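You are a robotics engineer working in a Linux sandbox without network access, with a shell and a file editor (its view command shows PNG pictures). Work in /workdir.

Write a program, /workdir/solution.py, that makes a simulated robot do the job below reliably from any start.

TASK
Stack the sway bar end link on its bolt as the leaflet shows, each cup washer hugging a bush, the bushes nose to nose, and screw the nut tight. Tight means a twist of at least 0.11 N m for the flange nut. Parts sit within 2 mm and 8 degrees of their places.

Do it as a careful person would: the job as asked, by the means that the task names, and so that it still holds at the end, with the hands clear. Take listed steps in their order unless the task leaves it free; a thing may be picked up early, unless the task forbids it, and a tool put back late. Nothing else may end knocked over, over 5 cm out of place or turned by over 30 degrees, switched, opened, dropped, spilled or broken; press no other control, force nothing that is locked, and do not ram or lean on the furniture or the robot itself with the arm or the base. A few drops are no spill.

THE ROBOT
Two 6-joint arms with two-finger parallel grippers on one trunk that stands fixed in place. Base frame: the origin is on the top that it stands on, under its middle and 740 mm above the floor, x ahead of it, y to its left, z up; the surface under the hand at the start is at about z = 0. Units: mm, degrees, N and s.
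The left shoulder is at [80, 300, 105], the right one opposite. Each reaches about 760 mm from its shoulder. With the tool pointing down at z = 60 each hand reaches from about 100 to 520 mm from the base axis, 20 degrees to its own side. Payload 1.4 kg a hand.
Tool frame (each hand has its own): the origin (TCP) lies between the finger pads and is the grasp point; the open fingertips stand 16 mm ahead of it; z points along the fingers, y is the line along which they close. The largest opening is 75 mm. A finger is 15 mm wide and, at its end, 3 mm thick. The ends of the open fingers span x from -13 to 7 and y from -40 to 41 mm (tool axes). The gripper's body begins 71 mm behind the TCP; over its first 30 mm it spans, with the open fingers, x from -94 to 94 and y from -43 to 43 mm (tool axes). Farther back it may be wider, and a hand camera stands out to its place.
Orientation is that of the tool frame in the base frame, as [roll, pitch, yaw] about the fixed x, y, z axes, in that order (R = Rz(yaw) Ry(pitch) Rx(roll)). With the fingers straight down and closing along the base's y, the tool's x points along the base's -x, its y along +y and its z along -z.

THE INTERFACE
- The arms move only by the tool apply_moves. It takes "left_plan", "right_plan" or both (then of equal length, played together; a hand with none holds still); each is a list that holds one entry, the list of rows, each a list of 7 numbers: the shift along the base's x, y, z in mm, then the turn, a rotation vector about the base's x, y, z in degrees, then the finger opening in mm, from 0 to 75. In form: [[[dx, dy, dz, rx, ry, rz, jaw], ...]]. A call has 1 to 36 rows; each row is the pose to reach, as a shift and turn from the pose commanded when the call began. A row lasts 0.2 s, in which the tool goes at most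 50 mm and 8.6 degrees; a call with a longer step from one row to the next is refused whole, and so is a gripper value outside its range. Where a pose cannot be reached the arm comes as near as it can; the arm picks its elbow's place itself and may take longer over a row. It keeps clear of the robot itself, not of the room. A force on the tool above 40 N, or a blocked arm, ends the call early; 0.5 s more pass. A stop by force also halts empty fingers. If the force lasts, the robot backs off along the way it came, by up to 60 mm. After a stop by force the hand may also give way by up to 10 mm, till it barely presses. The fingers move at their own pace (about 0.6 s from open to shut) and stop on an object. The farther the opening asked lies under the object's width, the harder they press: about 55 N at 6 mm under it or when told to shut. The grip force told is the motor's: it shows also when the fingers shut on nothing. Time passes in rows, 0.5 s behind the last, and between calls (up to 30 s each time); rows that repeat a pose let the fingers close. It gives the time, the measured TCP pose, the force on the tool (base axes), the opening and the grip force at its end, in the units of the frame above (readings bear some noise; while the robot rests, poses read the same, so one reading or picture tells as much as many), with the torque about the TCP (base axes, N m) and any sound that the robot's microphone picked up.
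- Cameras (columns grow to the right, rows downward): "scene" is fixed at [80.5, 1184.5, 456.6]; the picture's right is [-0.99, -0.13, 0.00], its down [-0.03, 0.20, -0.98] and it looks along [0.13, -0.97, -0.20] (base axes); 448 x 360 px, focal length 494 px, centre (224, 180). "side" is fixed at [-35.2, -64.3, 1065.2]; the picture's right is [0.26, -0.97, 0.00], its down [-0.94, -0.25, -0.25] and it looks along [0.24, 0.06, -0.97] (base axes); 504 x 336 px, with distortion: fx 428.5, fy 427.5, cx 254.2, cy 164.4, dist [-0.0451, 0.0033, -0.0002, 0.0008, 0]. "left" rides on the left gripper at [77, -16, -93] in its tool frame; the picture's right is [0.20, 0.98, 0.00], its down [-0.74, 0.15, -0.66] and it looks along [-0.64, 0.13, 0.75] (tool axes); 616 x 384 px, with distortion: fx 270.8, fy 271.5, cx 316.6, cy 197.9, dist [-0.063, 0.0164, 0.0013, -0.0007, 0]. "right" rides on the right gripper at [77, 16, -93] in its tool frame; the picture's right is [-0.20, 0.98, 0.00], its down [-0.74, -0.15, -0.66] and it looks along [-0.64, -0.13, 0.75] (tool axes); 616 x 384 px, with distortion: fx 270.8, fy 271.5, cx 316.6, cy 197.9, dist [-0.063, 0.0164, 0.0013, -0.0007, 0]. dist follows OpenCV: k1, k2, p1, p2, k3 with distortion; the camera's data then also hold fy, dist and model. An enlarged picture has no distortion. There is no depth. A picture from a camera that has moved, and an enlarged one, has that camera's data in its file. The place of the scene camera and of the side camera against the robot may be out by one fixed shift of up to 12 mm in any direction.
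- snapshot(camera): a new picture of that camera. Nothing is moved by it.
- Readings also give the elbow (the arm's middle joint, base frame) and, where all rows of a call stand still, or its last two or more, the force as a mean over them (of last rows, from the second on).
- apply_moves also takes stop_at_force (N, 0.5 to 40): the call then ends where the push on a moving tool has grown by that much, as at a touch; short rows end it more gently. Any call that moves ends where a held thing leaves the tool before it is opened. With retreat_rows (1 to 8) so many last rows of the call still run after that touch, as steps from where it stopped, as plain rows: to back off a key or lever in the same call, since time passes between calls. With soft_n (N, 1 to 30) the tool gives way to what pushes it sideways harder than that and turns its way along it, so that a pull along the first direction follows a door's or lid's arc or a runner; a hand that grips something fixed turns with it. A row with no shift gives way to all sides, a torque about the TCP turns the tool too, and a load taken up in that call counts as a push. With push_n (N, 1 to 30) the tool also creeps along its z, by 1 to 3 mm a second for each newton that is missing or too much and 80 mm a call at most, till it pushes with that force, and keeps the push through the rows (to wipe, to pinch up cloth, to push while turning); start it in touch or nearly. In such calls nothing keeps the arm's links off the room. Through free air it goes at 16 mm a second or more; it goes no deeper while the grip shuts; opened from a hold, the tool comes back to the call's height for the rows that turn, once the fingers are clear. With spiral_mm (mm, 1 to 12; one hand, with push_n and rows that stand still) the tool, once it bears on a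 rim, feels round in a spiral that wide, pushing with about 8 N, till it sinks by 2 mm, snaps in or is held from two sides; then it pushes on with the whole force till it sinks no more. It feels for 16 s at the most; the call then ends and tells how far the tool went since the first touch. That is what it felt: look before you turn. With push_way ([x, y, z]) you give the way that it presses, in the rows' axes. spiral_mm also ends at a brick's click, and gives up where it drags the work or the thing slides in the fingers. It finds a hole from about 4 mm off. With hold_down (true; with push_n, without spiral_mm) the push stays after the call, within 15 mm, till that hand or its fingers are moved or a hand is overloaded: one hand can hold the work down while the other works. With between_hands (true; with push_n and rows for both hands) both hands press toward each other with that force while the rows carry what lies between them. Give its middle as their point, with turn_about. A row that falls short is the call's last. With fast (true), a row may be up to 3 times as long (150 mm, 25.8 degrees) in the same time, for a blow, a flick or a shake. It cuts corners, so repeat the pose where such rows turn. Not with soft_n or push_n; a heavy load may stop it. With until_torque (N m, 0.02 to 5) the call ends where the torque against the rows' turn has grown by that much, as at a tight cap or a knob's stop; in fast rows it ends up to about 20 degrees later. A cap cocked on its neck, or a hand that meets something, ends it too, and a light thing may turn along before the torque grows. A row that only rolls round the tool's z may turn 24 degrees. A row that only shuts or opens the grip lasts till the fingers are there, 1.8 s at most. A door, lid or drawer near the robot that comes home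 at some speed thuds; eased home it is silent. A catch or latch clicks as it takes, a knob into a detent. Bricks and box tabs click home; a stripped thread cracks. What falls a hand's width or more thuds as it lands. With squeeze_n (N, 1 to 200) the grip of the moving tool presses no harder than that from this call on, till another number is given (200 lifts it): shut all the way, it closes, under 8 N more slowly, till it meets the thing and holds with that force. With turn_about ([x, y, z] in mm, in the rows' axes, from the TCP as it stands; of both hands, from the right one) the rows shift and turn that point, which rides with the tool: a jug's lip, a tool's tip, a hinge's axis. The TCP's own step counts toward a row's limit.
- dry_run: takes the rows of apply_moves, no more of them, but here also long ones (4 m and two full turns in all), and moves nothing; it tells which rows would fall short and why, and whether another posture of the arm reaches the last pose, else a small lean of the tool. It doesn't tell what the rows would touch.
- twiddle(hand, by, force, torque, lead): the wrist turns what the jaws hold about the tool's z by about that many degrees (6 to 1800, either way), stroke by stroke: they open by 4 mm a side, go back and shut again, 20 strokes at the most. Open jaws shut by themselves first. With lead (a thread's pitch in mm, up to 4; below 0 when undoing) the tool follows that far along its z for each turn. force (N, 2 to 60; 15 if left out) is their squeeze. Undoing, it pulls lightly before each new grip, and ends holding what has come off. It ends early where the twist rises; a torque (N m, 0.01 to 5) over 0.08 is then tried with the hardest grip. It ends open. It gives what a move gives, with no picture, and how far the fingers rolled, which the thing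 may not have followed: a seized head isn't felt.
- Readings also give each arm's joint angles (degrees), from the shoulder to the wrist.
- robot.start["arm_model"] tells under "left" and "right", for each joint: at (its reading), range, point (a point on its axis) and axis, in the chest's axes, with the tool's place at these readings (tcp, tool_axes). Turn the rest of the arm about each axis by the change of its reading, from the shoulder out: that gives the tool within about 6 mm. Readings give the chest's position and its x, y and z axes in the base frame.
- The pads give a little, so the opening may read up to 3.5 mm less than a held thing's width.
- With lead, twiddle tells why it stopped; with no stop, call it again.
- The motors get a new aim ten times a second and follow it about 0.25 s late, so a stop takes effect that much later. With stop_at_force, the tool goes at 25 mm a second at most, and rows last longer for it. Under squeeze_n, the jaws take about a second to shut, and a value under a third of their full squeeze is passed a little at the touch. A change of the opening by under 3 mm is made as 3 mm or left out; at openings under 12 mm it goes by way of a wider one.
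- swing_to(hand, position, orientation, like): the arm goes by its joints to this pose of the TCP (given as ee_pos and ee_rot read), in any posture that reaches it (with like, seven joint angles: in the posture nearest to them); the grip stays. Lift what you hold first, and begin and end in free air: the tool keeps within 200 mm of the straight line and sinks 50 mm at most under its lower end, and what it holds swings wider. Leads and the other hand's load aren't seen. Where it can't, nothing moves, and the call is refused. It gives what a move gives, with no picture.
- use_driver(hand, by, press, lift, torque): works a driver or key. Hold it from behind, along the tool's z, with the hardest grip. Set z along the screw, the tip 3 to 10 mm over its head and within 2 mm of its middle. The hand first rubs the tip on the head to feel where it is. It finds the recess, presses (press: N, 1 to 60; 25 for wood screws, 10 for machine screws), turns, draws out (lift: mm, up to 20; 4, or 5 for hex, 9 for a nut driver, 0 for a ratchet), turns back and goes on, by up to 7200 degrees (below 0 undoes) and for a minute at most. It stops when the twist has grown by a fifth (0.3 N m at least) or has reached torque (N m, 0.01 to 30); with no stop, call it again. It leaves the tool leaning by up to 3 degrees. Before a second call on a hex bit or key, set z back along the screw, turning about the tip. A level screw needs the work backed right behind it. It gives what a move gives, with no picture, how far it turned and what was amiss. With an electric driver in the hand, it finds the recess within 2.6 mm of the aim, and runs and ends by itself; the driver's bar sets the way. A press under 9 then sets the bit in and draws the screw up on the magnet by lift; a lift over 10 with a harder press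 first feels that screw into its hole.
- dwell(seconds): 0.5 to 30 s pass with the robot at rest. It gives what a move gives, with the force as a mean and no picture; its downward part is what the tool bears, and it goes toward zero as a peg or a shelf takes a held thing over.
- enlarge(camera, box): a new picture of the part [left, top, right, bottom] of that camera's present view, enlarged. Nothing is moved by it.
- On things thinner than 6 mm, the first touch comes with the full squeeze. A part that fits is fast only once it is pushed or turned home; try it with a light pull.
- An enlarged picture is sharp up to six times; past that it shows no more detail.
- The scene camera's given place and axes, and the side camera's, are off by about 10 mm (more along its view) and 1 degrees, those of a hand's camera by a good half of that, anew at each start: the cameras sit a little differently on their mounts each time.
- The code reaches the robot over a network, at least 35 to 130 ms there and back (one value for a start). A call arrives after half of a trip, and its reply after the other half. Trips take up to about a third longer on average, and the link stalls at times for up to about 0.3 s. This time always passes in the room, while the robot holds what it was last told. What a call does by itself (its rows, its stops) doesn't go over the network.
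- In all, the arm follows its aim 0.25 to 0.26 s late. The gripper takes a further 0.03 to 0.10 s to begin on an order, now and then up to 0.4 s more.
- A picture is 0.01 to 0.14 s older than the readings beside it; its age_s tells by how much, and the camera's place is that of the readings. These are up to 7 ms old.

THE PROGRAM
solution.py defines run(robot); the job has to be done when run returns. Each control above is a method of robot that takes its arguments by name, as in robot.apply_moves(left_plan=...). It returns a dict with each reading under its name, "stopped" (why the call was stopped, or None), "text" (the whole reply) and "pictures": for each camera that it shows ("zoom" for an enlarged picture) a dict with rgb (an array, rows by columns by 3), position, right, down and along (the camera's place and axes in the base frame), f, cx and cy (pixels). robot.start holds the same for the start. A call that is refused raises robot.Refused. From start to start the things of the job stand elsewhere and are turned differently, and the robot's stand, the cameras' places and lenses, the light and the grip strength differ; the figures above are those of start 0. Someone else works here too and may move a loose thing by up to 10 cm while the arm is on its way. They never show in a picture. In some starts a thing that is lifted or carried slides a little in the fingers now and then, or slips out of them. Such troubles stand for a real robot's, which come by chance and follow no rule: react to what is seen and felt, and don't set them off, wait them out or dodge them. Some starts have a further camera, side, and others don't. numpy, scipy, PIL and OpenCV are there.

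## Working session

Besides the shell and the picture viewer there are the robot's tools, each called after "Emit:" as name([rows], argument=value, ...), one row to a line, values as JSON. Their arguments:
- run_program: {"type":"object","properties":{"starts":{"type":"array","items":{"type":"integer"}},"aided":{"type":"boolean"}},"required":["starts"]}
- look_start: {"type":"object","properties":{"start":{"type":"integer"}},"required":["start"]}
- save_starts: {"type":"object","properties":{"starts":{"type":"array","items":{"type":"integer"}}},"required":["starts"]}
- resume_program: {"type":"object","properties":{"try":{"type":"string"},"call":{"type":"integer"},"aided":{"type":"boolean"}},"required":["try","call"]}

Start 0 reads:
clock: 0.0
left_ee_pos: [397.7, 295.1, 115.8]
left_ee_rot: [-179.4, -0.5, -179.9]
left_ft_force: [0.8, -0.6, -0.3]
left_torque: [-0.01, 0.02, -0.03]
left_gripper_width: 74.9
left_grasp_force: 0.2
left_joint angles: [0.5, 25.1, 0.0, 76.1, 79.3, 89.4, 0.6]
left_elbow: [192.0, 299.0, 343.9]
right_ee_pos: [398.2, -294.5, 120.5]
right_ee_rot: [179.4, -1.2, 179.7]
right_ft_force: [-0.8, 0.7, 0.2]
right_torque: [0.0, 0.01, 0.01]
right_gripper_width: 74.9
right_grasp_force: 0.0
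right_joint angles: [0.5, 26.0, 0.0, 73.8, 81.4, 89.4, 0.8]
right_elbow: [196.1, -299.0, 342.0]
chest position: [0.1, -0.1, 105.0]
chest axes: [[1.0, 0.0, 0.0], [0.0, 1.0, 0.0], [0.0, 0.0, 1.0]]
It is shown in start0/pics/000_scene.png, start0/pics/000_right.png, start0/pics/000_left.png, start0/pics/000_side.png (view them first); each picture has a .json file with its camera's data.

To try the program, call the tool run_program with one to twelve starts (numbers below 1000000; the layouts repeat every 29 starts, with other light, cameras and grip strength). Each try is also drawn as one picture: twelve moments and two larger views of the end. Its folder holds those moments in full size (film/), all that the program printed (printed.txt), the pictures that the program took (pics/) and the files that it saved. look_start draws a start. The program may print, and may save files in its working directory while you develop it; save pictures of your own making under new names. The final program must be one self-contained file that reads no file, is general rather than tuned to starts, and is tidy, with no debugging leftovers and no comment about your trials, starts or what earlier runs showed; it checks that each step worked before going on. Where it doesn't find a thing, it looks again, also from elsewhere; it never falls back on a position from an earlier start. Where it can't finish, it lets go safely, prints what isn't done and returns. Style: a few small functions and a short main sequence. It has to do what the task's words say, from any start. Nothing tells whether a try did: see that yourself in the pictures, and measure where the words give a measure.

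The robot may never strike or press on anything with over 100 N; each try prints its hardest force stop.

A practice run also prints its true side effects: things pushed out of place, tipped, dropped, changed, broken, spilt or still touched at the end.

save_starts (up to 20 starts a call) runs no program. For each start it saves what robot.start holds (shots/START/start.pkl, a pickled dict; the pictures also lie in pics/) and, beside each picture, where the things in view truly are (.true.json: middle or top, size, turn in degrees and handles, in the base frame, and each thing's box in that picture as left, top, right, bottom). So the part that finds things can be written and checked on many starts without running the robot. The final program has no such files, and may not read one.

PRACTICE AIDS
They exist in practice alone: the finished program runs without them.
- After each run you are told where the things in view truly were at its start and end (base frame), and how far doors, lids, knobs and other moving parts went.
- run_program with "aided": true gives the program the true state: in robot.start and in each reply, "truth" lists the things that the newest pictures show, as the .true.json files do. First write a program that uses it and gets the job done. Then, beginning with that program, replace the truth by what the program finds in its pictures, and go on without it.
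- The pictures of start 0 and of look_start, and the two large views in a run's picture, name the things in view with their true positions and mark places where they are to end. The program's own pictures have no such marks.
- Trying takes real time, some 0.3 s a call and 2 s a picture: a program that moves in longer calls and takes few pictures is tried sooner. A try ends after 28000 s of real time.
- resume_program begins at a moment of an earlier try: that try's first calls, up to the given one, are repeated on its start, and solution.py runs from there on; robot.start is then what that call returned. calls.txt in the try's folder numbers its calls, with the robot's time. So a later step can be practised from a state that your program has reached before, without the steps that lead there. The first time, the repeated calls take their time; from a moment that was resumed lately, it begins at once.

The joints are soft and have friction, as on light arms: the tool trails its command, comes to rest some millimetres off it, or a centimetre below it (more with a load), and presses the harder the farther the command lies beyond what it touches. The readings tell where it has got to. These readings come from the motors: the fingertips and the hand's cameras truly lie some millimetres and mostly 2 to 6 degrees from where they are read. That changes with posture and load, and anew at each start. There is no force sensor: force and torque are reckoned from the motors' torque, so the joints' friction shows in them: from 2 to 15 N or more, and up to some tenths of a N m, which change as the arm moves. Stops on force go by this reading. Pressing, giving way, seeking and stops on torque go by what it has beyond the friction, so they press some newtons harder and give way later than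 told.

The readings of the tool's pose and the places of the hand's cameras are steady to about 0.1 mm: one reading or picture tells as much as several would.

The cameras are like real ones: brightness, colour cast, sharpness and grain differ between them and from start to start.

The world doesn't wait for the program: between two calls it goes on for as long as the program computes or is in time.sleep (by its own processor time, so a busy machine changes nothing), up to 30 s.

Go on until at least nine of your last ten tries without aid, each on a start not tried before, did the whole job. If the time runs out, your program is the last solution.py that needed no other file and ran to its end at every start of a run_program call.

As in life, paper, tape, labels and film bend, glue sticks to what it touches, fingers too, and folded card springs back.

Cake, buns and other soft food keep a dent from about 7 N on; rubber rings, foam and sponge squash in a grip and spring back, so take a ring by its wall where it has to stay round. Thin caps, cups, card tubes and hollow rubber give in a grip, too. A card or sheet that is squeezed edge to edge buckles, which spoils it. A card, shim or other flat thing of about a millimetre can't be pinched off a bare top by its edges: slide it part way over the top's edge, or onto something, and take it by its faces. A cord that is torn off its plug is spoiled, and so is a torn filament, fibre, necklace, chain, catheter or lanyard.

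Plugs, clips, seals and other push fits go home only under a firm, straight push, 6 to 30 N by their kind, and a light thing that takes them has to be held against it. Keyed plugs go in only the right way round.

```bash
cd /workdir; ls -laR . | head -50; cat start0/pics/*.json; nproc; free -g; python3 -V
```

```text
.:
total 16
drwxr-xr-x  4 agent agent 4096 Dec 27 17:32 .
drwxr-xr-x 22 root  root  4096 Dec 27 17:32 ..
drwxr-xr-x  2 agent agent 4096 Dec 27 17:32 pics
drwxr-xr-x  3 agent agent 4096 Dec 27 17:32 start0

./pics:
total 8
drwxr-xr-x 2 agent agent 4096 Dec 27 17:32 .
drwxr-xr-x 4 agent agent 4096 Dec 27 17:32 ..

./start0:
total 12
drwxr-xr-x 3 agent agent 4096 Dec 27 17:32 .
drwxr-xr-x 4 agent agent 4096 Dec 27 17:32 ..
drwxr-xr-x 2 agent agent 4096 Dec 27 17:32 pics

./start0/pics:
total 1100
drwxr-xr-x 2 agent agent   4096 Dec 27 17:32 .
drwxr-xr-x 3 agent agent   4096 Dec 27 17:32 ..
-rw-r--r-- 1 agent agent    274 Jan  1  1970 000_left.json
-rw-r--r-- 1 agent agent 344763 Jan  1  1970 000_left.png
-rw-r--r-- 1 agent agent    274 Jan  1  1970 000_right.json
-rw-r--r-- 1 agent agent 251387 Jan  1  1970 000_right.png
-rw-r--r-- 1 agent agent    196 Jan  1  1970 000_scene.json
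-rw-r--r-- 1 agent agent 259402 Jan  1  1970 000_scene.png
-rw-r--r-- 1 agent agent    275 Jan  1  1970 000_side.json
-rw-r--r-- 1 agent agent 235036 Jan  1  1970 000_side.png
{"position": [321.5, 280.0, 210.9], "right": [-0.2055, 0.9786, -0.0091], "down": [0.7443, 0.1623, 0.6478], "along": [0.6354, 0.1263, -0.7617], "f": 270.8, "cx": 316.6, "cy": 197.9, "fy": 271.5, "dist": [-0.063, 0.0164, 0.0013, -0.0007, 0], "model": "radial", "age_s": 0.032}{"position": [323.7, -278.6, 216.3], "right": [0.2069, 0.9784, 0.0044], "down": [0.7526, -0.162, 0.6382], "along": [0.6251, -0.1287, -0.7699], "f": 270.8, "cx": 316.6, "cy": 197.9, "fy": 271.5, "dist": [-0.063, 0.0164, 0.0013, -0.0007, 0], "model": "radial", "age_s": 0.027}{"position": [80.5, 1184.5, 456.6], "right": [-0.9916, -0.1292, 0.0], "down": [-0.0258, 0.1979, -0.9799], "along": [0.1266, -0.9717, -0.1996], "f": 494.5, "cx": 224.0, "cy": 180.0, "age_s": 0.071}{"position": [-35.2, -64.3, 1065.2], "right": [0.2561, -0.9666, 0.0], "down": [-0.9368, -0.2482, -0.2467], "along": [0.2385, 0.0632, -0.9691], "f": 428.5, "cx": 254.2, "cy": 164.4, "fy": 427.5, "dist": [-0.0451, 0.0033, -0.0002, 0.0008, 0], "model": "radial", "age_s": 0.087}2
               total        used        free      shared  buff/cache   available
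Mem:               3           0           3           0           0           3
Swap:              0           0           0
Python 3.13.15
```

View /workdir/start0/pics/000_scene.png

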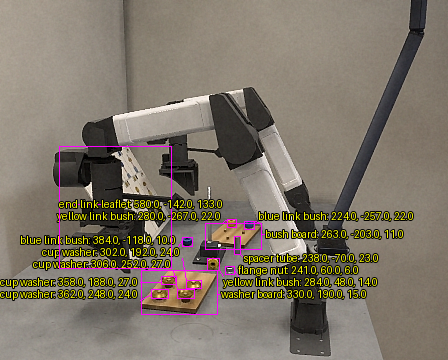

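View /workdir/start0/pics/000_right.png

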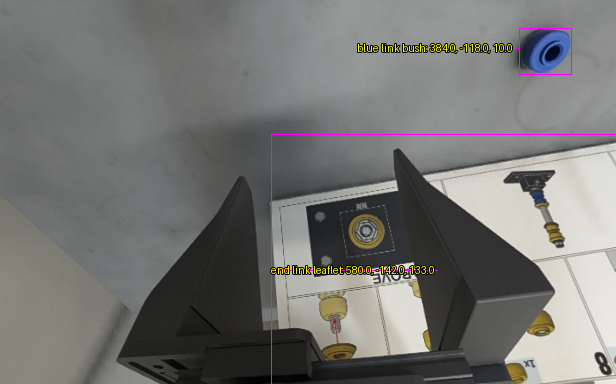

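View /workdir/start0/pics/000_left.png

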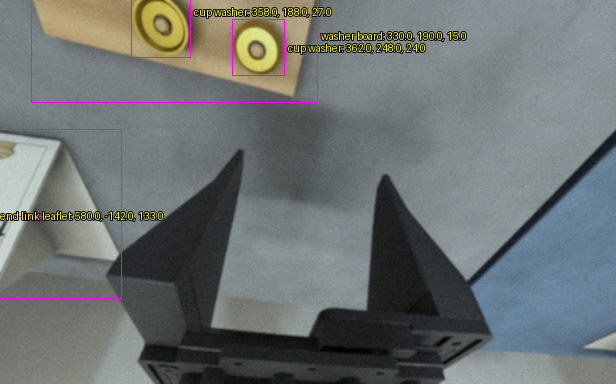

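View /workdir/start0/pics/000_side.png

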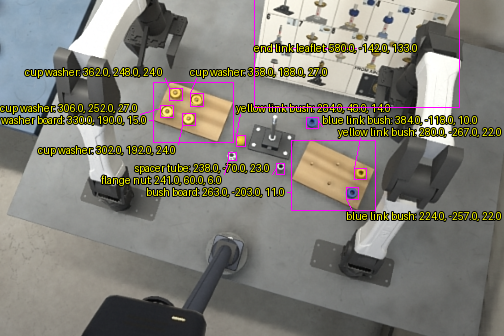

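Emit:
save_starts(starts=[0,1,2,3,4,5,6,7,8,9,10,11,12,13,14,15,16,17,18,19])

```text
shots/0: start.pkl, pics/000_scene.true.json, pics/000_right.true.json, pics/000_left.true.json, pics/000_side.true.json
shots/1: start.pkl, pics/000_scene.true.json, pics/000_right.true.json, pics/000_left.true.json, pics/000_side.true.json
shots/2: start.pkl, pics/000_scene.true.json, pics/000_right.true.json, pics/000_left.true.json, pics/000_side.true.json
shots/3: start.pkl, pics/000_scene.true.json, pics/000_right.true.json, pics/000_left.true.json, pics/000_side.true.json
shots/4: start.pkl, pics/000_scene.true.json, pics/000_right.true.json, pics/000_left.true.json, pics/000_side.true.json
shots/5: start.pkl, pics/000_scene.true.json, pics/000_right.true.json, pics/000_left.true.json, pics/000_side.true.json
shots/6: start.pkl, pics/000_scene.true.json, pics/000_right.true.json, pics/000_left.true.json, pics/000_side.true.json
shots/7: start.pkl, pics/000_scene.true.json, pics/000_right.true.json, pics/000_left.true.json, pics/000_side.true.json
shots/8: start.pkl, pics/000_scene.true.json, pics/000_right.true.json, pics/000_left.true.json, pics/000_side.true.json
shots/9: start.pkl, pics/000_scene.true.json, pics/000_right.true.json, pics/000_left.true.json, pics/000_side.true.json
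shots/10: start.pkl, pics/000_scene.true.json, pics/000_right.true.json, pics/000_left.true.json, pics/000_side.true.json
shots/11: start.pkl, pics/000_scene.true.json, pics/000_right.true.json, pics/000_left.true.json, pics/000_side.true.json
shots/12: start.pkl, pics/000_scene.true.json, pics/000_right.true.json, pics/000_left.true.json, pics/000_side.true.json
shots/13: start.pkl, pics/000_scene.true.json, pics/000_right.true.json, pics/000_left.true.json, pics/000_side.true.json
shots/14: start.pkl, pics/000_scene.true.json, pics/000_right.true.json, pics/000_left.true.json, pics/000_side.true.json
shots/15: start.pkl, pics/000_scene.true.json, pics/000_right.true.json, pics/000_left.true.json, pics/000_side.true.json
shots/16: start.pkl, pics/000_scene.true.json, pics/000_right.true.json, pics/000_left.true.json, pics/000_side.true.json
shots/17: start.pkl, pics/000_scene.true.json, pics/000_right.true.json, pics/000_left.true.json, pics/000_side.true.json
shots/18: start.pkl, pics/000_scene.true.json, pics/000_right.true.json, pics/000_left.true.json, pics/000_side.true.json
shots/19: start.pkl, pics/000_scene.true.json, pics/000_right.true.json, pics/000_left.true.json, pics/000_side.true.json
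```

Emit:
save_starts(starts=[20,21,22,23,24,25,26,27,28])

```text
shots/20: start.pkl, pics/000_scene.true.json, pics/000_right.true.json, pics/000_left.true.json, pics/000_side.true.json
shots/21: start.pkl, pics/000_scene.true.json, pics/000_right.true.json, pics/000_left.true.json, pics/000_side.true.json
shots/22: start.pkl, pics/000_scene.true.json, pics/000_right.true.json, pics/000_left.true.json, pics/000_side.true.json
shots/23: start.pkl, pics/000_scene.true.json, pics/000_right.true.json, pics/000_left.true.json, pics/000_side.true.json
shots/24: start.pkl, pics/000_scene.true.json, pics/000_right.true.json, pics/000_left.true.json, pics/000_side.true.json
shots/25: start.pkl, pics/000_scene.true.json, pics/000_right.true.json, pics/000_left.true.json, pics/000_side.true.json
shots/26: start.pkl, pics/000_scene.true.json, pics/000_right.true.json, pics/000_left.true.json, pics/000_side.true.json
shots/27: start.pkl, pics/000_scene.true.json, pics/000_right.true.json, pics/000_left.true.json, pics/000_side.true.json
shots/28: start.pkl, pics/000_scene.true.json, pics/000_right.true.json, pics/000_left.true.json, pics/000_side.true.json
```

```bash
cd /workdir; ls shots/0/pics shots/1/pics; cat shots/0/pics/000_side.true.json; echo; python3 -c "
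import pickle
d=pickle.load(open('shots/0/start.pkl','rb'))
for k,v in d.items():
    if k=='pictures':
        for c,p in v.items(): print(c,{a:(b if a!='rgb' else b.shape) for a,b in p.items()})
    else: print(k,v)
"; pip list 2>/dev/null
```

```text
shots/0/pics:
000_left.json
000_left.png
000_left.true.json
000_right.json
000_right.png
000_right.true.json
000_scene.json
000_scene.png
000_scene.true.json
000_side.json
000_side.png
000_side.true.json

shots/1/pics:
000_left.json
000_left.png
000_left.true.json
000_right.json
000_right.png
000_right.true.json
000_scene.json
000_scene.png
000_scene.true.json
000_side.json
000_side.png
000_side.true.json
{"time_s": 0.0, "things": [{"name": "cup washer", "centre": [306.0, 252.0, 27.0], "size": [34.0, 33.0, 6.0], "yaw": -94.0, "tilt": 0, "foot_top_z": [24.0, 30.0], "box": [160, 105, 173, 117]}, {"name": "blue link bush", "centre": [384.0, -118.0, 10.0], "size": [29.0, 27.0, 19.0], "yaw": -152.0, "tilt": 0, "foot_top_z": [0.0, 19.0], "box": [306, 117, 318, 128]}, {"name": "blue link bush", "centre": [224.0, -257.0, 22.0], "size": [29.0, 27.0, 19.0], "yaw": -100.0, "tilt": 180, "foot_top_z": [12.0, 31.0], "box": [346, 187, 358, 199]}, {"name": "cup washer", "centre": [302.0, 192.0, 24.0], "size": [34.0, 33.0, 6.0], "yaw": -94.0, "tilt": 180, "foot_top_z": [21.0, 27.0], "box": [182, 113, 195, 125]}, {"name": "spacer tube", "centre": [238.0, -70.0, 23.0], "size": [16.0, 16.0, 45.0], "yaw": -84.0, "tilt": 0, "foot_top_z": [0.0, 45.0], "box": [276, 163, 284, 174]}, {"name": "cup washer", "centre": [358.0, 188.0, 27.0], "size": [34.0, 33.0, 6.0], "yaw": -94.0, "tilt": 0, "foot_top_z": [24.0, 30.0], "box": [190, 93, 203, 106]}, {"name": "yellow link bush", "centre": [284.0, 48.0, 14.0], "size": [29.0, 27.0, 19.0], "yaw": 17.0, "tilt":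 82, "foot_top_z": [-7.0, 34.0], "box": [236, 135, 245, 146]}, {"name": "yellow link bush", "centre": [280.0, -267.0, 22.0], "size": [29.0, 27.0, 19.0], "yaw": -100.0, "tilt": 180, "foot_top_z": [12.0, 31.0], "box": [354, 168, 366, 179]}, {"name": "cup washer", "centre": [362.0, 248.0, 24.0], "size": [34.0, 33.0, 6.0], "yaw": -94.0, "tilt": 180, "foot_top_z": [21.0, 27.0], "box": [169, 88, 182, 100]}, {"name": "flange nut", "centre": [241.0, 60.0, 6.0], "size": [23.0, 23.0, 12.0], "yaw": -175.0, "tilt": 0, "foot_top_z": [0.0, 12.0], "box": [228, 152, 236, 160]}, {"name": "washer board", "centre": [330.0, 190.0, 15.0], "size": [180.0, 116.0, 29.0], "yaw": -94.0, "tilt": 0, "foot_top_z": [0.0, 29.0], "box": [153, 82, 233, 142]}, {"name": "bush board", "centre": [263.0, -203.0, 11.0], "size": [180.0, 116.0, 21.0], "yaw": -100.0, "tilt": 0, "foot_top_z": [0.0, 21.0], "box": [291, 140, 375, 210]}, {"name": "end link leaflet", "centre": [580.0, -142.0, 133.0], "size": [420.0, 193.0, 265.0], "yaw": -88.0, "tilt": 0, "foot_top_z": [0.0, 265.0], "box": [254, -12, 459, 107]}]}
stopped None
text clock: 0.0
left_ee_pos: [397.7, 295.1, 115.8]
left_ee_rot: [-179.4, -0.5, -179.9]
left_ft_force: [0.8, -0.6, -0.3]
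left_torque: [-0.01, 0.02, -0.03]
left_gripper_width: 74.9
left_grasp_force: 0.2
left_joint angles: [0.5, 25.1, 0.0, 76.1, 79.3, 89.4, 0.6]
left_elbow: [192.0, 299.0, 343.9]
right_ee_pos: [398.2, -294.5, 120.5]
right_ee_rot: [179.4, -1.2, 179.7]
right_ft_force: [-0.8, 0.7, 0.2]
right_torque: [0.0, 0.01, 0.01]
right_gripper_width: 74.9
right_grasp_force: 0.0
right_joint angles: [0.5, 26.0, 0.0, 73.8, 81.4, 89.4, 0.8]
right_elbow: [196.1, -299.0, 342.0]
chest position: [0.1, -0.1, 105.0]
chest axes: [[1.0, 0.0, 0.0], [0.0, 1.0, 0.0], [0.0, 0.0, 1.0]]
clock 0.0
left_ee_pos [397.7, 295.1, 115.8]
left_ee_rot [-179.4, -0.5, -179.9]
left_ft_force [0.8, -0.6, -0.3]
left_torque [-0.01, 0.02, -0.03]
left_gripper_width 74.9
left_grasp_force 0.2
left_joint angles [0.5, 25.1, 0.0, 76.1, 79.3, 89.4, 0.6]
left_elbow [192.0, 299.0, 343.9]
right_ee_pos [398.2, -294.5, 120.5]
right_ee_rot [179.4, -1.2, 179.7]
right_ft_force [-0.8, 0.7, 0.2]
right_torque [0.0, 0.01, 0.01]
right_gripper_width 74.9
right_grasp_force 0.0
right_joint angles [0.5, 26.0, 0.0, 73.8, 81.4, 89.4, 0.8]
right_elbow [196.1, -299.0, 342.0]
chest position [0.1, -0.1, 105.0]
chest axes [[1.0, 0.0, 0.0], [0.0, 1.0, 0.0], [0.0, 0.0, 1.0]]
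scene {'position': array([  80.5, 1184.5,  456.6]), 'right': array([-0.9916, -0.1292,  0.    ]), 'down': array([-0.0258,  0.1979, -0.9799]), 'along': array([ 0.1266, -0.9717, -0.1996]), 'f': 494.5, 'cx': 224.0, 'cy': 180.0, 'age_s': 0.071, 'rgb': (360, 448, 3)}
right {'position': array([ 323.7, -278.6,  216.3]), 'right': array([0.2069, 0.9784, 0.0044]), 'down': array([ 0.7526, -0.162 ,  0.6382]), 'along': array([ 0.6251, -0.1287, -0.7699]), 'f': 270.8, 'cx': 316.6, 'cy': 197.9, 'fy': 271.5, 'dist': array([-0.063 ,  0.0164,  0.0013, -0.0007,  0.    ]), 'model': 'radial', 'age_s': 0.027, 'rgb': (384, 616, 3)}
left {'position': array([321.5, 280. , 210.9]), 'right': array([-0.2055,  0.9786, -0.0091]), 'down': array([0.7443, 0.1623, 0.6478]), 'along': array([ 0.6354,  0.1263, -0.7617]), 'f': 270.8, 'cx': 316.6, 'cy': 197.9, 'fy': 271.5, 'dist': array([-0.063 ,  0.0164,  0.0013, -0.0007,  0.    ]), 'model': 'radial', 'age_s': 0.032, 'rgb': (384, 616, 3)}
side {'position': array([ -35.2,  -64.3, 1065.2]), 'right': array([ 0.2561, -0.9666,  0.    ]), 'down': array([-0.9368, -0.2482, -0.2467]), 'along': array([ 0.2385,  0.0632, -0.9691]), 'f': 428.5, 'cx': 254.2, 'cy': 164.4, 'fy': 427.5, 'dist': array([-0.0451,  0.0033, -0.0002,  0.0008,  0.    ]), 'model': 'radial', 'age_s': 0.087, 'rgb': (336, 504, 3)}
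arm_model {'left': {'at': [0.49, 25.06, 0.0, 76.05, 79.34, 89.44, 0.59], 'range': [[-148.0, 173.0], [-88.0, 118.0], [0.0, 0.0], [2.0, 175.0], [-88.0, 88.0], [2.0, 178.0], [-118.0, 118.0]], 'point': [[60.0, 300.0, -40.9], [80.0, 299.8, 0.0], [80.0, 299.8, 0.0], [191.8, 298.8, 239.2], [443.8, 296.7, 250.9], [482.7, 296.4, 176.5], [442.9, 296.4, 141.6]], 'axis': [[0.0, 0.0, -1.0], [0.0086, 1.0, 0.0], [0.0, 0.0, 0.0], [0.0086, 1.0, 0.0], [0.0086, 1.0, 0.0], [0.9999, -0.0086, -0.0079], [0.008, 0.0096, 0.9999]], 'slides': [False, False, False, False, False, False, False], 'tcp': [397.8, 295.0, 10.9], 'tool_axes': [[-1.0, -0.0018, 0.008], [-0.0019, 1.0, -0.0096], [-0.008, -0.0096, -0.9999]]}, 'right': {'at': [0.52, 25.98, 0.0, 73.82, 81.41, 89.37, 0.78], 'range': [[-148.0, 173.0], [-88.0, 118.0], [0.0, 0.0], [2.0, 175.0], [-88.0, 88.0], [2.0, 178.0], [-118.0, 118.0]], 'point': [[60.0, -300.0, -40.9], [80.0, -299.8, 0.0], [80.0, -299.8, 0.0], [195.6, -298.8, 237.4], [447.3, -296.5, 254.8], [485.2, -296.2, 180.0], [445.0, -296.1, 145.5]], 'axis': [[0.0, 0.0, 1.0], [-0.009, 1.0, 0.0], [0.0, 0.0, 0.0], [-0.009, 1.0, 0.0], [-0.009, 1.0, 0.0], [-0.9997, -0.009, 0.0211], [-0.0212, 0.0108, -0.9997]], 'slides': [False, False, False, False, False, False, False], 'tcp': [398.2, -294.5, 15.5], 'tool_axes': [[-0.9998, 0.0046, 0.0213], [0.0048, 0.9999, 0.0107], [-0.0212, 0.0108, -0.9997]]}}
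```

```bash
cd /workdir; cat > /tmp/ls.py <<'E'
import json,glob,pickle
for s in range(29):
    th={}
    for f in glob.glob(f'shots/{s}/pics/*.true.json'):
        for t in json.load(open(f))['things']:
            th[(t['name'],tuple(t['centre']))]=t
    d=pickle.load(open(f'shots/{s}/start.pkl','rb'))
    print('---',s,d['left_ee_pos'],d['right_ee_pos'],{c:(p['rgb'].shape[:2],round(p['f']),[round(x) for x in p['position']]) for c,p in d['pictures'].items()})
    for k in sorted(th):
        t=th[k]; print('   ',t['name'],t['centre'],t['size'],t['yaw'],t['tilt'],t['foot_top_z'],{a:b for a,b in t.items() if a not in('name','centre','size','yaw','tilt','foot_top_z','box')} or '')
E
python3 /tmp/ls.py > /tmp/ls.txt; head -c 14000 /tmp/ls.txt; grep -e --- /tmp/ls.txt; python3 -c "
import cv2,scipy,numpy;print(cv2.__version__,scipy.__version__,numpy.__version__)
import importlib
for m in 'matplotlib torch sklearn numba mujoco skimage'.split():
    try: importlib.import_module(m); print(m,'ok')
    except Exception as e: print(m,'no')
"; which gcc g++ cc
```

```text
--- 0 [397.7, 295.1, 115.8] [398.2, -294.5, 120.5] {'scene': ((360, 448), 494, [80, 1184, 457]), 'right': ((384, 616), 271, [324, -279, 216]), 'left': ((384, 616), 271, [322, 280, 211]), 'side': ((336, 504), 428, [-35, -64, 1065])}
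    blue link bush [224.0, -257.0, 22.0] [29.0, 27.0, 19.0] -100.0 180 [12.0, 31.0] 
    blue link bush [384.0, -118.0, 10.0] [29.0, 27.0, 19.0] -152.0 0 [0.0, 19.0] 
    bush board [263.0, -203.0, 11.0] [180.0, 116.0, 21.0] -100.0 0 [0.0, 21.0] 
    cup washer [302.0, 192.0, 24.0] [34.0, 33.0, 6.0] -94.0 180 [21.0, 27.0] 
    cup washer [306.0, 252.0, 27.0] [34.0, 33.0, 6.0] -94.0 0 [24.0, 30.0] 
    cup washer [358.0, 188.0, 27.0] [34.0, 33.0, 6.0] -94.0 0 [24.0, 30.0] 
    cup washer [362.0, 248.0, 24.0] [34.0, 33.0, 6.0] -94.0 180 [21.0, 27.0] 
    end link leaflet [580.0, -142.0, 133.0] [420.0, 193.0, 265.0] -88.0 0 [0.0, 265.0] 
    flange nut [241.0, 60.0, 6.0] [23.0, 23.0, 12.0] -175.0 0 [0.0, 12.0] 
    spacer tube [238.0, -70.0, 23.0] [16.0, 16.0, 45.0] -84.0 0 [0.0, 45.0] 
    washer board [330.0, 190.0, 15.0] [180.0, 116.0, 29.0] -94.0 0 [0.0, 29.0] 
    yellow link bush [280.0, -267.0, 22.0] [29.0, 27.0, 19.0] -100.0 180 [12.0, 31.0] 
    yellow link bush [284.0, 48.0, 14.0] [29.0, 27.0, 19.0] 17.0 82 [-7.0, 34.0] 
--- 1 [191.2, 630.3, 112.1] [398.7, -295.6, 120.8] {'scene': ((360, 448), 494, [752, 1303, 573]), 'right': ((384, 616), 271, [324, -280, 216]), 'left': ((384, 616), 271, [113, 613, 205]), 'side': ((336, 504), 441, [-163, 901, 1276])}
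    blue link bush [250.0, 12.0, 14.0] [29.0, 27.0, 19.0] 94.0 90 [0.0, 27.0] 
    blue link bush [297.0, -96.0, 22.0] [29.0, 27.0, 19.0] -89.0 180 [12.0, 31.0] 
    bush board [324.0, -35.0, 11.0] [180.0, 116.0, 21.0] -89.0 0 [0.0, 21.0] 
    cup washer [159.0, 456.0, 27.0] [34.0, 33.0, 6.0] -55.0 0 [24.0, 30.0] 
    cup washer [194.0, 406.0, 24.0] [34.0, 33.0, 6.0] -55.0 180 [21.0, 27.0] 
    cup washer [205.0, 488.0, 24.0] [34.0, 33.0, 6.0] -55.0 180 [21.0, 27.0] 
    cup washer [240.0, 439.0, 27.0] [34.0, 33.0, 6.0] -55.0 0 [24.0, 30.0] 
    flange nut [440.0, 571.0, 6.0] [23.0, 23.0, 12.0] -51.0 0 [0.0, 12.0] 
    nylon cam [360.0, 1005.0, 13.0] [54.0, 54.0, 26.0] -90.0 0 [0.0, 27.0] 
    spacer tube [204.0, 35.0, 23.0] [16.0, 16.0, 45.0] 6.0 0 [0.0, 45.0] 
    washer board [217.0, 423.0, 15.0] [180.0, 116.0, 29.0] -55.0 0 [0.0, 29.0] 
    yellow link bush [199.0, -7.0, 10.0] [29.0, 27.0, 19.0] -74.0 0 [0.0, 19.0] 
    yellow link bush [353.0, -95.0, 22.0] [29.0, 27.0, 19.0] -89.0 180 [12.0, 31.0] 
--- 2 [395.9, 294.7, 115.5] [398.7, -295.7, 120.6] {'scene': ((360, 448), 494, [195, 1127, 435]), 'right': ((384, 616), 271, [322, -280, 216]), 'left': ((384, 616), 271, [320, 279, 211]), 'side': ((336, 504), 441, [61, 46, 1039])}
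    blue link bush [224.0, -127.0, 10.0] [29.0, 27.0, 19.0] -15.0 0 [0.0, 19.0] 
    blue link bush [354.0, -334.0, 22.0] [29.0, 27.0, 19.0] -66.0 180 [12.0, 31.0] 
    bush board [355.0, -268.0, 11.0] [180.0, 116.0, 21.0] -66.0 0 [0.0, 21.0] 
    cup washer [313.0, 179.0, 24.0] [34.0, 33.0, 6.0] -123.0 180 [21.0, 27.0] 
    cup washer [345.0, 230.0, 27.0] [34.0, 33.0, 6.0] -123.0 0 [24.0, 30.0] 
    cup washer [360.0, 149.0, 27.0] [34.0, 33.0, 6.0] -123.0 0 [24.0, 30.0] 
    cup washer [392.0, 199.0, 24.0] [34.0, 33.0, 6.0] -123.0 180 [21.0, 27.0] 
    end link leaflet [594.0, 19.0, 133.0] [420.0, 193.0, 265.0] -94.0 0 [0.0, 265.0] 
    flange nut [265.0, -80.0, 11.0] [23.0, 23.0, 12.0] 31.0 40 [-3.0, 25.0] 
    spacer tube [367.0, -12.0, 23.0] [16.0, 16.0, 45.0] -50.0 0 [0.0, 45.0] 
    washer board [336.0, 164.0, 15.0] [180.0, 116.0, 29.0] -123.0 0 [0.0, 29.0] 
    yellow link bush [405.0, -311.0, 22.0] [29.0, 27.0, 19.0] -66.0 180 [12.0, 31.0] 
    yellow link bush [434.0, -211.0, 10.0] [29.0, 27.0, 19.0] 97.0 180 [0.0, 19.0] 
--- 3 [397.5, 295.1, 116.4] [398.5, -295.5, 121.1] {'scene': ((360, 448), 346, [714, 660, 548]), 'right': ((384, 616), 271, [323, -282, 217]), 'left': ((384, 616), 271, [321, 280, 211]), 'side': ((336, 504), 441, [-20, 223, 1076])}
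    blue link bush [287.0, -267.0, 22.0] [29.0, 27.0, 19.0] -77.0 180 [12.0, 31.0] 
    blue link bush [393.0, -49.0, 10.0] [29.0, 27.0, 19.0] -165.0 0 [0.0, 19.0] 
    bush board [301.0, -202.0, 11.0] [180.0, 116.0, 21.0] -77.0 0 [0.0, 21.0] 
    cup washer [175.0, 84.0, 24.0] [34.0, 33.0, 6.0] -114.0 180 [21.0, 27.0] 
    cup washer [200.0, 139.0, 27.0] [34.0, 33.0, 6.0] -114.0 0 [24.0, 30.0] 
    cup washer [226.0, 61.0, 27.0] [34.0, 33.0, 6.0] -114.0 0 [24.0, 30.0] 
    cup washer [251.0, 116.0, 24.0] [34.0, 33.0, 6.0] -114.0 180 [21.0, 27.0] 
    end link leaflet [571.0, -64.0, 133.0] [420.0, 193.0, 265.0] -87.0 0 [0.0, 265.0] 
    flange nut [375.0, 349.0, 6.0] [23.0, 23.0, 12.0] -11.0 0 [0.0, 12.0] 
    spacer tube [373.0, 5.0, 23.0] [16.0, 16.0, 45.0] -18.0 0 [0.0, 45.0] 
    washer board [201.0, 72.0, 15.0] [180.0, 116.0, 29.0] -114.0 0 [0.0, 29.0] 
    yellow link bush [327.0, -381.0, 10.0] [29.0, 27.0, 19.0] -126.0 0 [0.0, 19.0] 
    yellow link bush [341.0, -254.0, 22.0] [29.0, 27.0, 19.0] -77.0 180 [12.0, 31.0] 
--- 4 [397.3, 295.1, 115.2] [399.1, -295.3, 120.5] {'scene': ((360, 448), 494, [-494, 924, 428]), 'right': ((384, 616), 271, [322, -280, 216]), 'left': ((384, 616), 271, [320, 280, 210]), 'side': ((336, 504), 420, [-58, 123, 1048])}
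    blue link bush [340.0, 14.0, 10.0] [29.0, 27.0, 19.0] -140.0 0 [0.0, 19.0] 
    blue link bush [345.0, -354.0, 22.0] [29.0, 27.0, 19.0] -83.0 180 [12.0, 31.0] 
    bush board [366.0, -291.0, 11.0] [180.0, 116.0, 21.0] -83.0 0 [0.0, 21.0] 
    cup washer [286.0, 223.0, 27.0] [34.0, 33.0, 6.0] -80.0 0 [24.0, 30.0] 
    cup washer [296.0, 164.0, 24.0] [34.0, 33.0, 6.0] -80.0 180 [21.0, 27.0] 
    cup washer [341.0, 233.0, 24.0] [34.0, 33.0, 6.0] -80.0 180 [21.0, 27.0] 
    cup washer [351.0, 174.0, 27.0] [34.0, 33.0, 6.0] -80.0 0 [24.0, 30.0] 
    end link leaflet [565.0, -43.0, 133.0] [420.0, 193.0, 265.0] -87.0 0 [0.0, 265.0] 
    flange nut [299.0, -133.0, 14.0] [23.0, 23.0, 12.0] -37.0 0 [8.0, 20.0] 
    spacer tube [398.0, -85.0, 23.0] [16.0, 16.0, 45.0] -131.0 0 [0.0, 45.0] 
    washer board [324.0, 169.0, 15.0] [180.0, 116.0, 29.0] -80.0 0 [0.0, 29.0] 
    yellow link bush [217.0, -177.0, 10.0] [29.0, 27.0, 19.0] -126.0 0 [0.0, 19.0] 
    yellow link bush [401.0, -347.0, 22.0] [29.0, 27.0, 19.0] -83.0 180 [12.0, 31.0] 
--- 5 [196.0, 629.2, 112.1] [399.0, -294.1, 121.4] {'scene': ((360, 448), 438, [642, 989, 405]), 'right': ((384, 616), 271, [324, -278, 217]), 'left': ((384, 616), 271, [118, 611, 206]), 'side': ((336, 504), 392, [3, -6, 1155])}
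    blue link bush [297.0, -120.0, 22.0] [29.0, 27.0, 19.0] -90.0 180 [12.0, 31.0] 
    blue link bush [425.0, 210.0, 10.0] [29.0, 27.0, 19.0] 136.0 0 [0.0, 19.0] 
    bush board [325.0, -60.0, 11.0] [180.0, 116.0, 21.0] -90.0 0 [0.0, 21.0] 
    cup washer [168.0, 466.0, 27.0] [34.0, 33.0, 6.0] -81.0 0 [24.0, 30.0] 
    cup washer [177.0, 407.0, 24.0] [34.0, 33.0, 6.0] -81.0 180 [21.0, 27.0] 
    cup washer [223.0, 474.0, 24.0] [34.0, 33.0, 6.0] -81.0 180 [21.0, 27.0] 
    cup washer [232.0, 415.0, 27.0] [34.0, 33.0, 6.0] -81.0 0 [24.0, 30.0] 
    flange nut [359.0, 247.0, 6.0] [23.0, 23.0, 12.0] -107.0 0 [0.0, 12.0] 
    nylon cam [360.0, 1005.0, 13.0] [54.0, 54.0, 26.0] -90.0 0 [0.0, 27.0] 
    spacer tube [239.0, -69.0, 23.0] [16.0, 16.0, 45.0] 18.0 0 [0.0, 45.0] 
    washer board [205.0, 411.0, 15.0] [180.0, 116.0, 29.0] -81.0 0 [0.0, 29.0] 
    yellow link bush [353.0, -120.0, 22.0] [29.0, 27.0, 19.0] -90.0 180 [12.0, 31.0] 
    yellow link bush [415.0, -56.0, 10.0] [29.0, 27.0, 19.0] -1.0 0 [0.0, 19.0] 
--- 6 [397.4, 294.1, 115.5] [398.8, -294.4, 120.6] {'scene': ((360, 448), 396, [226, 815, 455]), 'right': ((384, 616), 271, [322, -279, 217]), 'left': ((384, 616), 271, [320, 279, 211]), 'side': ((336, 504), 391, [27, 89, 1050])}
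    blue link bush [287.0, -281.0, 22.0] [29.0, 27.0, 19.0] -83.0 180 [12.0, 31.0] 
    blue link bush [359.0, -76.0, 10.0] [29.0, 27.0, 19.0] -110.0 0 [0.0, 19.0] 
    bush board [307.0, -218.0, 11.0] [180.0, 116.0, 21.0] -83.0 0 [0.0, 21.0] 
    cup washer [240.0, 268.0, 27.0] [34.0, 33.0, 6.0] -89.0 0 [24.0, 30.0] 
    cup washer [241.0, 208.0, 24.0] [34.0, 33.0, 6.0] -89.0 180 [21.0, 27.0] 
    cup washer [296.0, 269.0, 24.0] [34.0, 33.0, 6.0] -89.0 180 [21.0, 27.0] 
    cup washer [297.0, 209.0, 27.0] [34.0, 33.0, 6.0] -89.0 0 [24.0, 30.0] 
    end link leaflet [565.0, 82.0, 133.0] [420.0, 193.0, 265.0] -101.0 0 [0.0, 265.0] 
    flange nut [383.0, 248.0, 6.0] [23.0, 23.0, 12.0] 159.0 0 [0.0, 12.0] 
    spacer tube [216.0, -31.0, 23.0] [16.0, 16.0, 45.0] 121.0 0 [0.0, 45.0] 
    washer board [269.0, 209.0, 15.0] [180.0, 116.0, 29.0] -89.0 0 [0.0, 29.0] 
    yellow link bush [340.0, 73.0, 10.0] [29.0, 27.0, 19.0] -136.0 0 [0.0, 19.0] 
    yellow link bush [343.0, -274.0, 22.0] [29.0, 27.0, 19.0] -83.0 180 [12.0, 31.0] 
--- 7 [396.5, 295.1, 122.1] [398.0, -295.1, 120.2] {'scene': ((360, 448), 432, [-271, 540, 523]), 'right': ((384, 616), 271, [322, -280, 216]), 'left': ((384, 616), 271, [320, 280, 218]), 'side': ((336, 504), 441, [-46, 51, 1038])}
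    blue link bush [329.0, -418.0, 10.0] [29.0, 27.0, 19.0] -93.0 0 [0.0, 19.0] 
    blue link bush [371.0, -334.0, 22.0] [29.0, 27.0, 19.0] -84.0 180 [12.0, 31.0] 
    bush board [392.0, -271.0, 11.0] [180.0, 116.0, 21.0] -84.0 0 [0.0, 21.0] 
    cup washer [297.0, 200.0, 24.0] [34.0, 33.0, 6.0] -90.0 180 [21.0, 27.0] 
    cup washer [297.0, 260.0, 27.0] [34.0, 33.0, 6.0] -90.0 0 [24.0, 30.0] 
    cup washer [353.0, 200.0, 27.0] [34.0, 33.0, 6.0] -90.0 0 [24.0, 30.0] 
    cup washer [353.0, 260.0, 24.0] [34.0, 33.0, 6.0] -90.0 180 [21.0, 27.0] 
    end link leaflet [520.0, 64.0, 133.0] [420.0, 193.0, 265.0] -84.0 0 [0.0, 265.0] 
    flange nut [162.0, 247.0, 6.0] [23.0, 23.0, 12.0] 34.0 0 [0.0, 12.0] 
    spacer tube [336.0, 48.0, 8.0] [16.0, 16.0, 45.0] 1.0 90 [-2.0, 18.0] 
    washer board [325.0, 200.0, 15.0] [180.0, 116.0, 29.0] -90.0 0 [0.0, 29.0] 
    yellow link bush [427.0, -328.0, 22.0] [29.0, 27.0, 19.0] -84.0 180 [12.0, 31.0] 
    yellow link bush [470.0, -278.0, 10.0] [29.0, 27.0, 19.0] 160.0 0 [0.0, 19.0] 
--- 8 [397.9, 294.0, 115.8] [397.4, -295.0, 120.7] {'scene': ((360, 448), 470, [731, 630, 527]), 'right': ((384, 616), 271, [323, -279, 217]), 'left': ((384, 616), 271, [321, 280, 211]), 'side': ((336, 504), 441, [-553, 668, 957])}
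    blue link bush [301.0, -383.0, 22.0] [29.0, 27.0, 19.0] -91.0 180 [12.0, 31.0] 
    blue link bush [438.0, -438.0, 10.0] [29.0, 27.0, 19.0] 127.0 0 [0.0, 19.0] 
    bush board [330.0, -323.0, 11.0] [180.0, 116.0, 21.0] -91.0 0 [0.0, 21.0] 
    cup washer [169.0, 174.0, 27.0] [34.0, 33.0, 6.0] -86.0 0 [24.0, 30.0] 
    cup washer [173.0, 114.0, 24.0] [34.0, 33.0, 6.0] -86.0 180 [21.0, 27.0] 
    cup washer [225.0, 178.0, 24.0] [34.0, 33.0, 6.0] -86.0 180 [21.0, 27.0] 
    cup washer [229.0, 118.0, 27.0] [34.0, 33.0, 6.0] -86.0 0 [24.0, 30.0] 
    end link leaflet [587.0, -128.0, 133.0] [420.0, 193.0, 265.0] -90.0 0 [0.0, 265.0] 
    flange nut [305.0, 5.0, 6.0] [23.0, 23.0, 12.0] -120.0 0 [0.0, 12.0] 
    nylon cam [360.0, 705.0, 13.0] [54.0, 54.0, 26.0] -90.0 0 [0.0, 27.0] 
    spacer tube [219.0, -382.0, 23.0] [16.0, 16.0, 45.0] -56.0 0 [0.0, 45.0] 
    washer board [201.0, 116.0, 15.0] [180.0, 116.0, 29.0] -86.0 0 [0.0, 29.0] 
    yellow link bush [313.0, -179.0, 20.0] [29.0, 27.0, 19.0] 14.0 11 [7.0, 32.0] 
    yellow link bush [357.0, -384.0, 22.0] [29.0, 27.0, 19.0] -91.0 180 [12.0, 31.0] 
--- 9 [397.0, 294.6, 127.0] [394.5, -295.4, 126.1] {'scene': ((360, 448), 364, [200, 861, 416]), 'right': ((384, 616), 271, [321, -279, 223]), 'left': ((384, 616), 271, [321, 280, 223]), 'side': ((336, 504), 421, [0, -83, 1043])}
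    blue link bush [327.0, 110.0, 20.0] [29.0, 27.0, 19.0] -152.0 12 [6.0, 33.0] 
    blue link bush [331.0, -226.0, 22.0] [29.0, 27.0, 19.0] -89.0 180 [12.0, 31.0] 
    bush board [357.0, -165.0, 11.0] [180.0, 116.0, 21.0] -89.0 0 [0.0, 21.0] 
    cup washer [209.0, 338.0, 27.0] [34.0, 33.0, 6.0] -64.0 0 [24.0, 30.0] 
    cup washer [236.0, 284.0, 24.0] [34.0, 33.0, 6.0] -64.0 180 [21.0, 27.0] 
    cup washer [259.0, 363.0, 24.0] [34.0, 33.0, 6.0] -64.0 180 [21.0, 27.0] 
    cup washer [286.0, 309.0, 27.0] [34.0, 33.0, 6.0] -64.0 0 [24.0, 30.0] 
    end link leaflet [553.0, 63.0, 133.0] [420.0, 193.0, 265.0] -96.0 0 [0.0, 265.0] 
    flange nut [262.0, 214.0, 18.0] [23.0, 23.0, 12.0] -168.0 0 [12.0, 24.0] 
    spacer tube [401.0, 51.0, 23.0] [16.0, 16.0, 45.0] 1.0 0 [0.0, 45.0] 
    washer board [261.0, 297.0, 15.0] [180.0, 116.0, 29.0] -64.0 0 [0.0, 29.0] 
    yellow link bush [221.0, -93.0, 10.0] [29.0, 27.0, 19.0] 31.0 0 [0.0, 19.0] 
    yellow link bush [387.0, -224.0, 22.0] [29.0, 27.0, 19.0] -89.0 180 [12.0, 31.0] 
--- 10 [398.7, 294.8, 115.4] [399.2, -294.9, 120.8] {'scene': ((360, 448), 494, [-156, 982, 671]), 'right': ((384, 616), 271, [323, -280, 217]), 'left': ((384, 616), 271, [322, 279, 210]), 'side': ((336, 504), 436, [25, 100, 1037])}
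    blue link bush [216.0, -160.0, 10.0] [29.0, 27.0, 19.0] -87.0 0 [0.0, 19.0] 
    blue link bush [274.0, -357.0, 22.0] [29.0, 27.0, 19.0] -100.0 180 [12.0, 31.0] 
    bush board [313.0, -303.0, 11.0] [180.0, 116.0, 21.0] -100.0 0 [0.0, 21.0] 
    cup washer [249.0, 148.0, 24.0] [34.0, 33.0, 6.0] -126.0 180 [21.0, 27.0] 
    cup washer [284.0, 197.0, 27.0] [34.0, 33.0, 6.0] -126.0 0 [24.0, 30.0] 
    cup washer [294.0, 115.0, 27.0] [34.0, 33.0, 6.0] -126.0 0 [24.0, 30.0] 
    cup washer [330.0, 164.0, 24.0] [34.0, 33.0, 6.0] -126.0 180 [21.0, 27.0] 
    end link leaflet [585.0, 84.0, 133.0] [420.0, 193.0, 265.0] -83.0 0 [0.0, 265.0] 
    flange nut [206.0, -94.0, 6.0] [23.0, 23.0, 12.0] 172.0 0 [0.0, 12.0] 
    spacer tube [418.0, -7.0, 23.0] [16.0, 16.0, 45.0] 13.0 0 [0.0, 45.0] 
    washer board [272.0, 132.0, 15.0] [180.0, 116.0, 29.0] -126.0 0 [0.0, 29.0] 
    yellow link bush [329.0, -367.0, 22.0] [29.0, 27.0, 19.0] -100.0 180 [12.0, 31.0] 
    yellow link bush [378.0, -28.0, 10.0] --- 0 [397.7, 295.1, 115.8] [398.2, -294.5, 120.5] {'scene': ((360, 448), 494, [80, 1184, 457]), 'right': ((384, 616), 271, [324, -279, 216]), 'left': ((384, 616), 271, [322, 280, 211]), 'side': ((336, 504), 428, [-35, -64, 1065])}
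--- 1 [191.2, 630.3, 112.1] [398.7, -295.6, 120.8] {'scene': ((360, 448), 494, [752, 1303, 573]), 'right': ((384, 616), 271, [324, -280, 216]), 'left': ((384, 616), 271, [113, 613, 205]), 'side': ((336, 504), 441, [-163, 901, 1276])}
--- 2 [395.9, 294.7, 115.5] [398.7, -295.7, 120.6] {'scene': ((360, 448), 494, [195, 1127, 435]), 'right': ((384, 616), 271, [322, -280, 216]), 'left': ((384, 616), 271, [320, 279, 211]), 'side': ((336, 504), 441, [61, 46, 1039])}
--- 3 [397.5, 295.1, 116.4] [398.5, -295.5, 121.1] {'scene': ((360, 448), 346, [714, 660, 548]), 'right': ((384, 616), 271, [323, -282, 217]), 'left': ((384, 616), 271, [321, 280, 211]), 'side': ((336, 504), 441, [-20, 223, 1076])}
--- 4 [397.3, 295.1, 115.2] [399.1, -295.3, 120.5] {'scene': ((360, 448), 494, [-494, 924, 428]), 'right': ((384, 616), 271, [322, -280, 216]), 'left': ((384, 616), 271, [320, 280, 210]), 'side': ((336, 504), 420, [-58, 123, 1048])}
--- 5 [196.0, 629.2, 112.1] [399.0, -294.1, 121.4] {'scene': ((360, 448), 438, [642, 989, 405]), 'right': ((384, 616), 271, [324, -278, 217]), 'left': ((384, 616), 271, [118, 611, 206]), 'side': ((336, 504), 392, [3, -6, 1155])}
--- 6 [397.4, 294.1, 115.5] [398.8, -294.4, 120.6] {'scene': ((360, 448), 396, [226, 815, 455]), 'right': ((384, 616), 271, [322, -279, 217]), 'left': ((384, 616), 271, [320, 279, 211]), 'side': ((336, 504), 391, [27, 89, 1050])}
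--- 7 [396.5, 295.1, 122.1] [398.0, -295.1, 120.2] {'scene': ((360, 448), 432, [-271, 540, 523]), 'right': ((384, 616), 271, [322, -280, 216]), 'left': ((384, 616), 271, [320, 280, 218]), 'side': ((336, 504), 441, [-46, 51, 1038])}
--- 8 [397.9, 294.0, 115.8] [397.4, -295.0, 120.7] {'scene': ((360, 448), 470, [731, 630, 527]), 'right': ((384, 616), 271, [323, -279, 217]), 'left': ((384, 616), 271, [321, 280, 211]), 'side': ((336, 504), 441, [-553, 668, 957])}
--- 9 [397.0, 294.6, 127.0] [394.5, -295.4, 126.1] {'scene': ((360, 448), 364, [200, 861, 416]), 'right': ((384, 616), 271, [321, -279, 223]), 'left': ((384, 616), 271, [321, 280, 223]), 'side': ((336, 504), 421, [0, -83, 1043])}
--- 10 [398.7, 294.8, 115.4] [399.2, -294.9, 120.8] {'scene': ((360, 448), 494, [-156, 982, 671]), 'right': ((384, 616), 271, [323, -280, 217]), 'left': ((384, 616), 271, [322, 279, 210]), 'side': ((336, 504), 436, [25, 100, 1037])}
--- 11 [399.2, 294.6, 117.5] [396.4, -294.6, 123.0] {'scene': ((360, 448), 494, [262, 1121, 454]), 'right': ((384, 616), 271, [321, -280, 219]), 'left': ((384, 616), 271, [322, 279, 212]), 'side': ((336, 504), 345, [4, 207, 1028])}
--- 12 [189.3, 629.8, 112.8] [398.2, -295.0, 120.8] {'scene': ((360, 448), 494, [736, 1293, 565]), 'right': ((384, 616), 271, [322, -280, 216]), 'left': ((384, 616), 271, [112, 612, 207]), 'side': ((336, 504), 388, [2, 70, 1155])}
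--- 13 [398.9, 294.5, 109.6] [397.3, -294.7, 121.8] {'scene': ((360, 448), 395, [275, 817, 374]), 'right': ((384, 616), 271, [322, -279, 218]), 'left': ((384, 616), 271, [322, 279, 205]), 'side': ((336, 504), 422, [-327, -428, 784])}
--- 14 [189.7, 630.4, 113.0] [398.2, -294.8, 121.0] {'scene': ((360, 448), 370, [481, 1024, 499]), 'right': ((384, 616), 271, [324, -279, 217]), 'left': ((384, 616), 271, [113, 613, 207]), 'side': ((336, 504), 392, [-58, 64, 1120])}
--- 15 [398.7, 294.8, 118.8] [398.7, -294.7, 121.1] {'scene': ((360, 448), 414, [123, 831, 366]), 'right': ((384, 616), 271, [323, -280, 216]), 'left': ((384, 616), 271, [321, 279, 213]), 'side': ((336, 504), 426, [-55, -26, 1044])}
--- 16 [398.5, 294.5, 116.3] [398.1, -294.2, 121.1] {'scene': ((360, 448), 494, [-644, 1148, 892]), 'right': ((384, 616), 271, [323, -280, 217]), 'left': ((384, 616), 271, [322, 279, 211]), 'side': ((336, 504), 345, [0, 27, 1071])}
--- 17 [396.9, 294.3, 115.8] [188.7, -628.5, 117.6] {'scene': ((360, 448), 406, [-438, 433, 585]), 'right': ((384, 616), 271, [112, -610, 212]), 'left': ((384, 616), 271, [321, 279, 211]), 'side': ((336, 504), 432, [16, -156, 1165])}
--- 18 [400.5, 294.8, 109.7] [398.7, -294.5, 120.6] {'scene': ((360, 448), 400, [208, 776, 423]), 'right': ((384, 616), 271, [322, -279, 216]), 'left': ((384, 616), 271, [322, 280, 204]), 'side': ((336, 504), 441, [-231, 318, 844])}
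--- 19 [399.9, 294.1, 114.5] [395.9, -295.2, 124.5] {'scene': ((360, 448), 494, [115, 1115, 418]), 'right': ((384, 616), 271, [322, -279, 221]), 'left': ((384, 616), 271, [322, 279, 209]), 'side': ((336, 504), 342, [26, 83, 1053])}
--- 20 [400.3, 294.8, 108.3] [399.5, -295.1, 120.9] {'scene': ((360, 448), 436, [172, 816, 380]), 'right': ((384, 616), 271, [323, -281, 216]), 'left': ((384, 616), 271, [323, 279, 202]), 'side': ((336, 504), 360, [39, 187, 1065])}
--- 21 [397.4, 294.8, 120.3] [394.6, -295.1, 126.1] {'scene': ((360, 448), 494, [-65, -24, 1045]), 'right': ((384, 616), 271, [319, -279, 223]), 'left': ((384, 616), 271, [321, 280, 216]), 'side': ((336, 504), 441, [387, -100, 1453])}
--- 22 [398.2, 294.7, 115.0] [203.9, -518.7, 119.2] {'scene': ((360, 448), 494, [244, 1108, 638]), 'right': ((384, 616), 271, [127, -503, 214]), 'left': ((384, 616), 271, [321, 279, 210]), 'side': ((336, 504), 389, [-54, 26, 1125])}
--- 23 [399.6, 294.6, 115.8] [398.7, -295.2, 120.5] {'scene': ((360, 448), 494, [-349, 1296, 876]), 'right': ((384, 616), 271, [323, -279, 216]), 'left': ((384, 616), 271, [322, 280, 210]), 'side': ((336, 504), 382, [-6, 7, 1077])}
--- 24 [398.1, 294.4, 116.3] [397.8, -294.6, 121.3] {'scene': ((360, 448), 367, [436, 806, 490]), 'right': ((384, 616), 271, [322, -280, 217]), 'left': ((384, 616), 271, [321, 279, 211]), 'side': ((336, 504), 378, [-44, -124, 1029])}
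--- 25 [397.7, 294.5, 109.4] [399.1, -294.5, 121.3] {'scene': ((360, 448), 494, [-454, 984, 490]), 'right': ((384, 616), 271, [324, -279, 216]), 'left': ((384, 616), 271, [321, 280, 204]), 'side': ((336, 504), 400, [241, -38, 1102])}
--- 26 [398.1, 295.1, 125.5] [396.9, -295.1, 128.0] {'scene': ((360, 448), 421, [-351, 526, 596]), 'right': ((384, 616), 271, [323, -279, 224]), 'left': ((384, 616), 271, [322, 280, 220]), 'side': ((336, 504), 441, [-194, -193, 1413])}
--- 27 [394.9, 295.1, 116.6] [398.7, -295.0, 121.4] {'scene': ((360, 448), 372, [214, 880, 516]), 'right': ((384, 616), 271, [324, -280, 217]), 'left': ((384, 616), 271, [320, 280, 212]), 'side': ((336, 504), 433, [-80, 436, 1369])}
--- 28 [398.5, 295.1, 115.7] [397.9, -294.8, 120.5] {'scene': ((360, 448), 494, [-367, 1395, 593]), 'right': ((384, 616), 271, [322, -280, 216]), 'left': ((384, 616), 271, [321, 279, 210]), 'side': ((336, 504), 441, [8, 64, 1055])}
4.12.0 1.16.1 2.3.5
matplotlib no
torch no
sklearn no
numba no
mujoco ok
skimage nowhich: no gcc in (/usr/local/sbin:/usr/local/bin:/usr/sbin:/usr/bin:/sbin:/bin)
which: no g++ in (/usr/local/sbin:/usr/local/bin:/usr/sbin:/usr/bin:/sbin:/bin)
which: no cc in (/usr/local/sbin:/usr/local/bin:/usr/sbin:/usr/bin:/sbin:/bin)
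```

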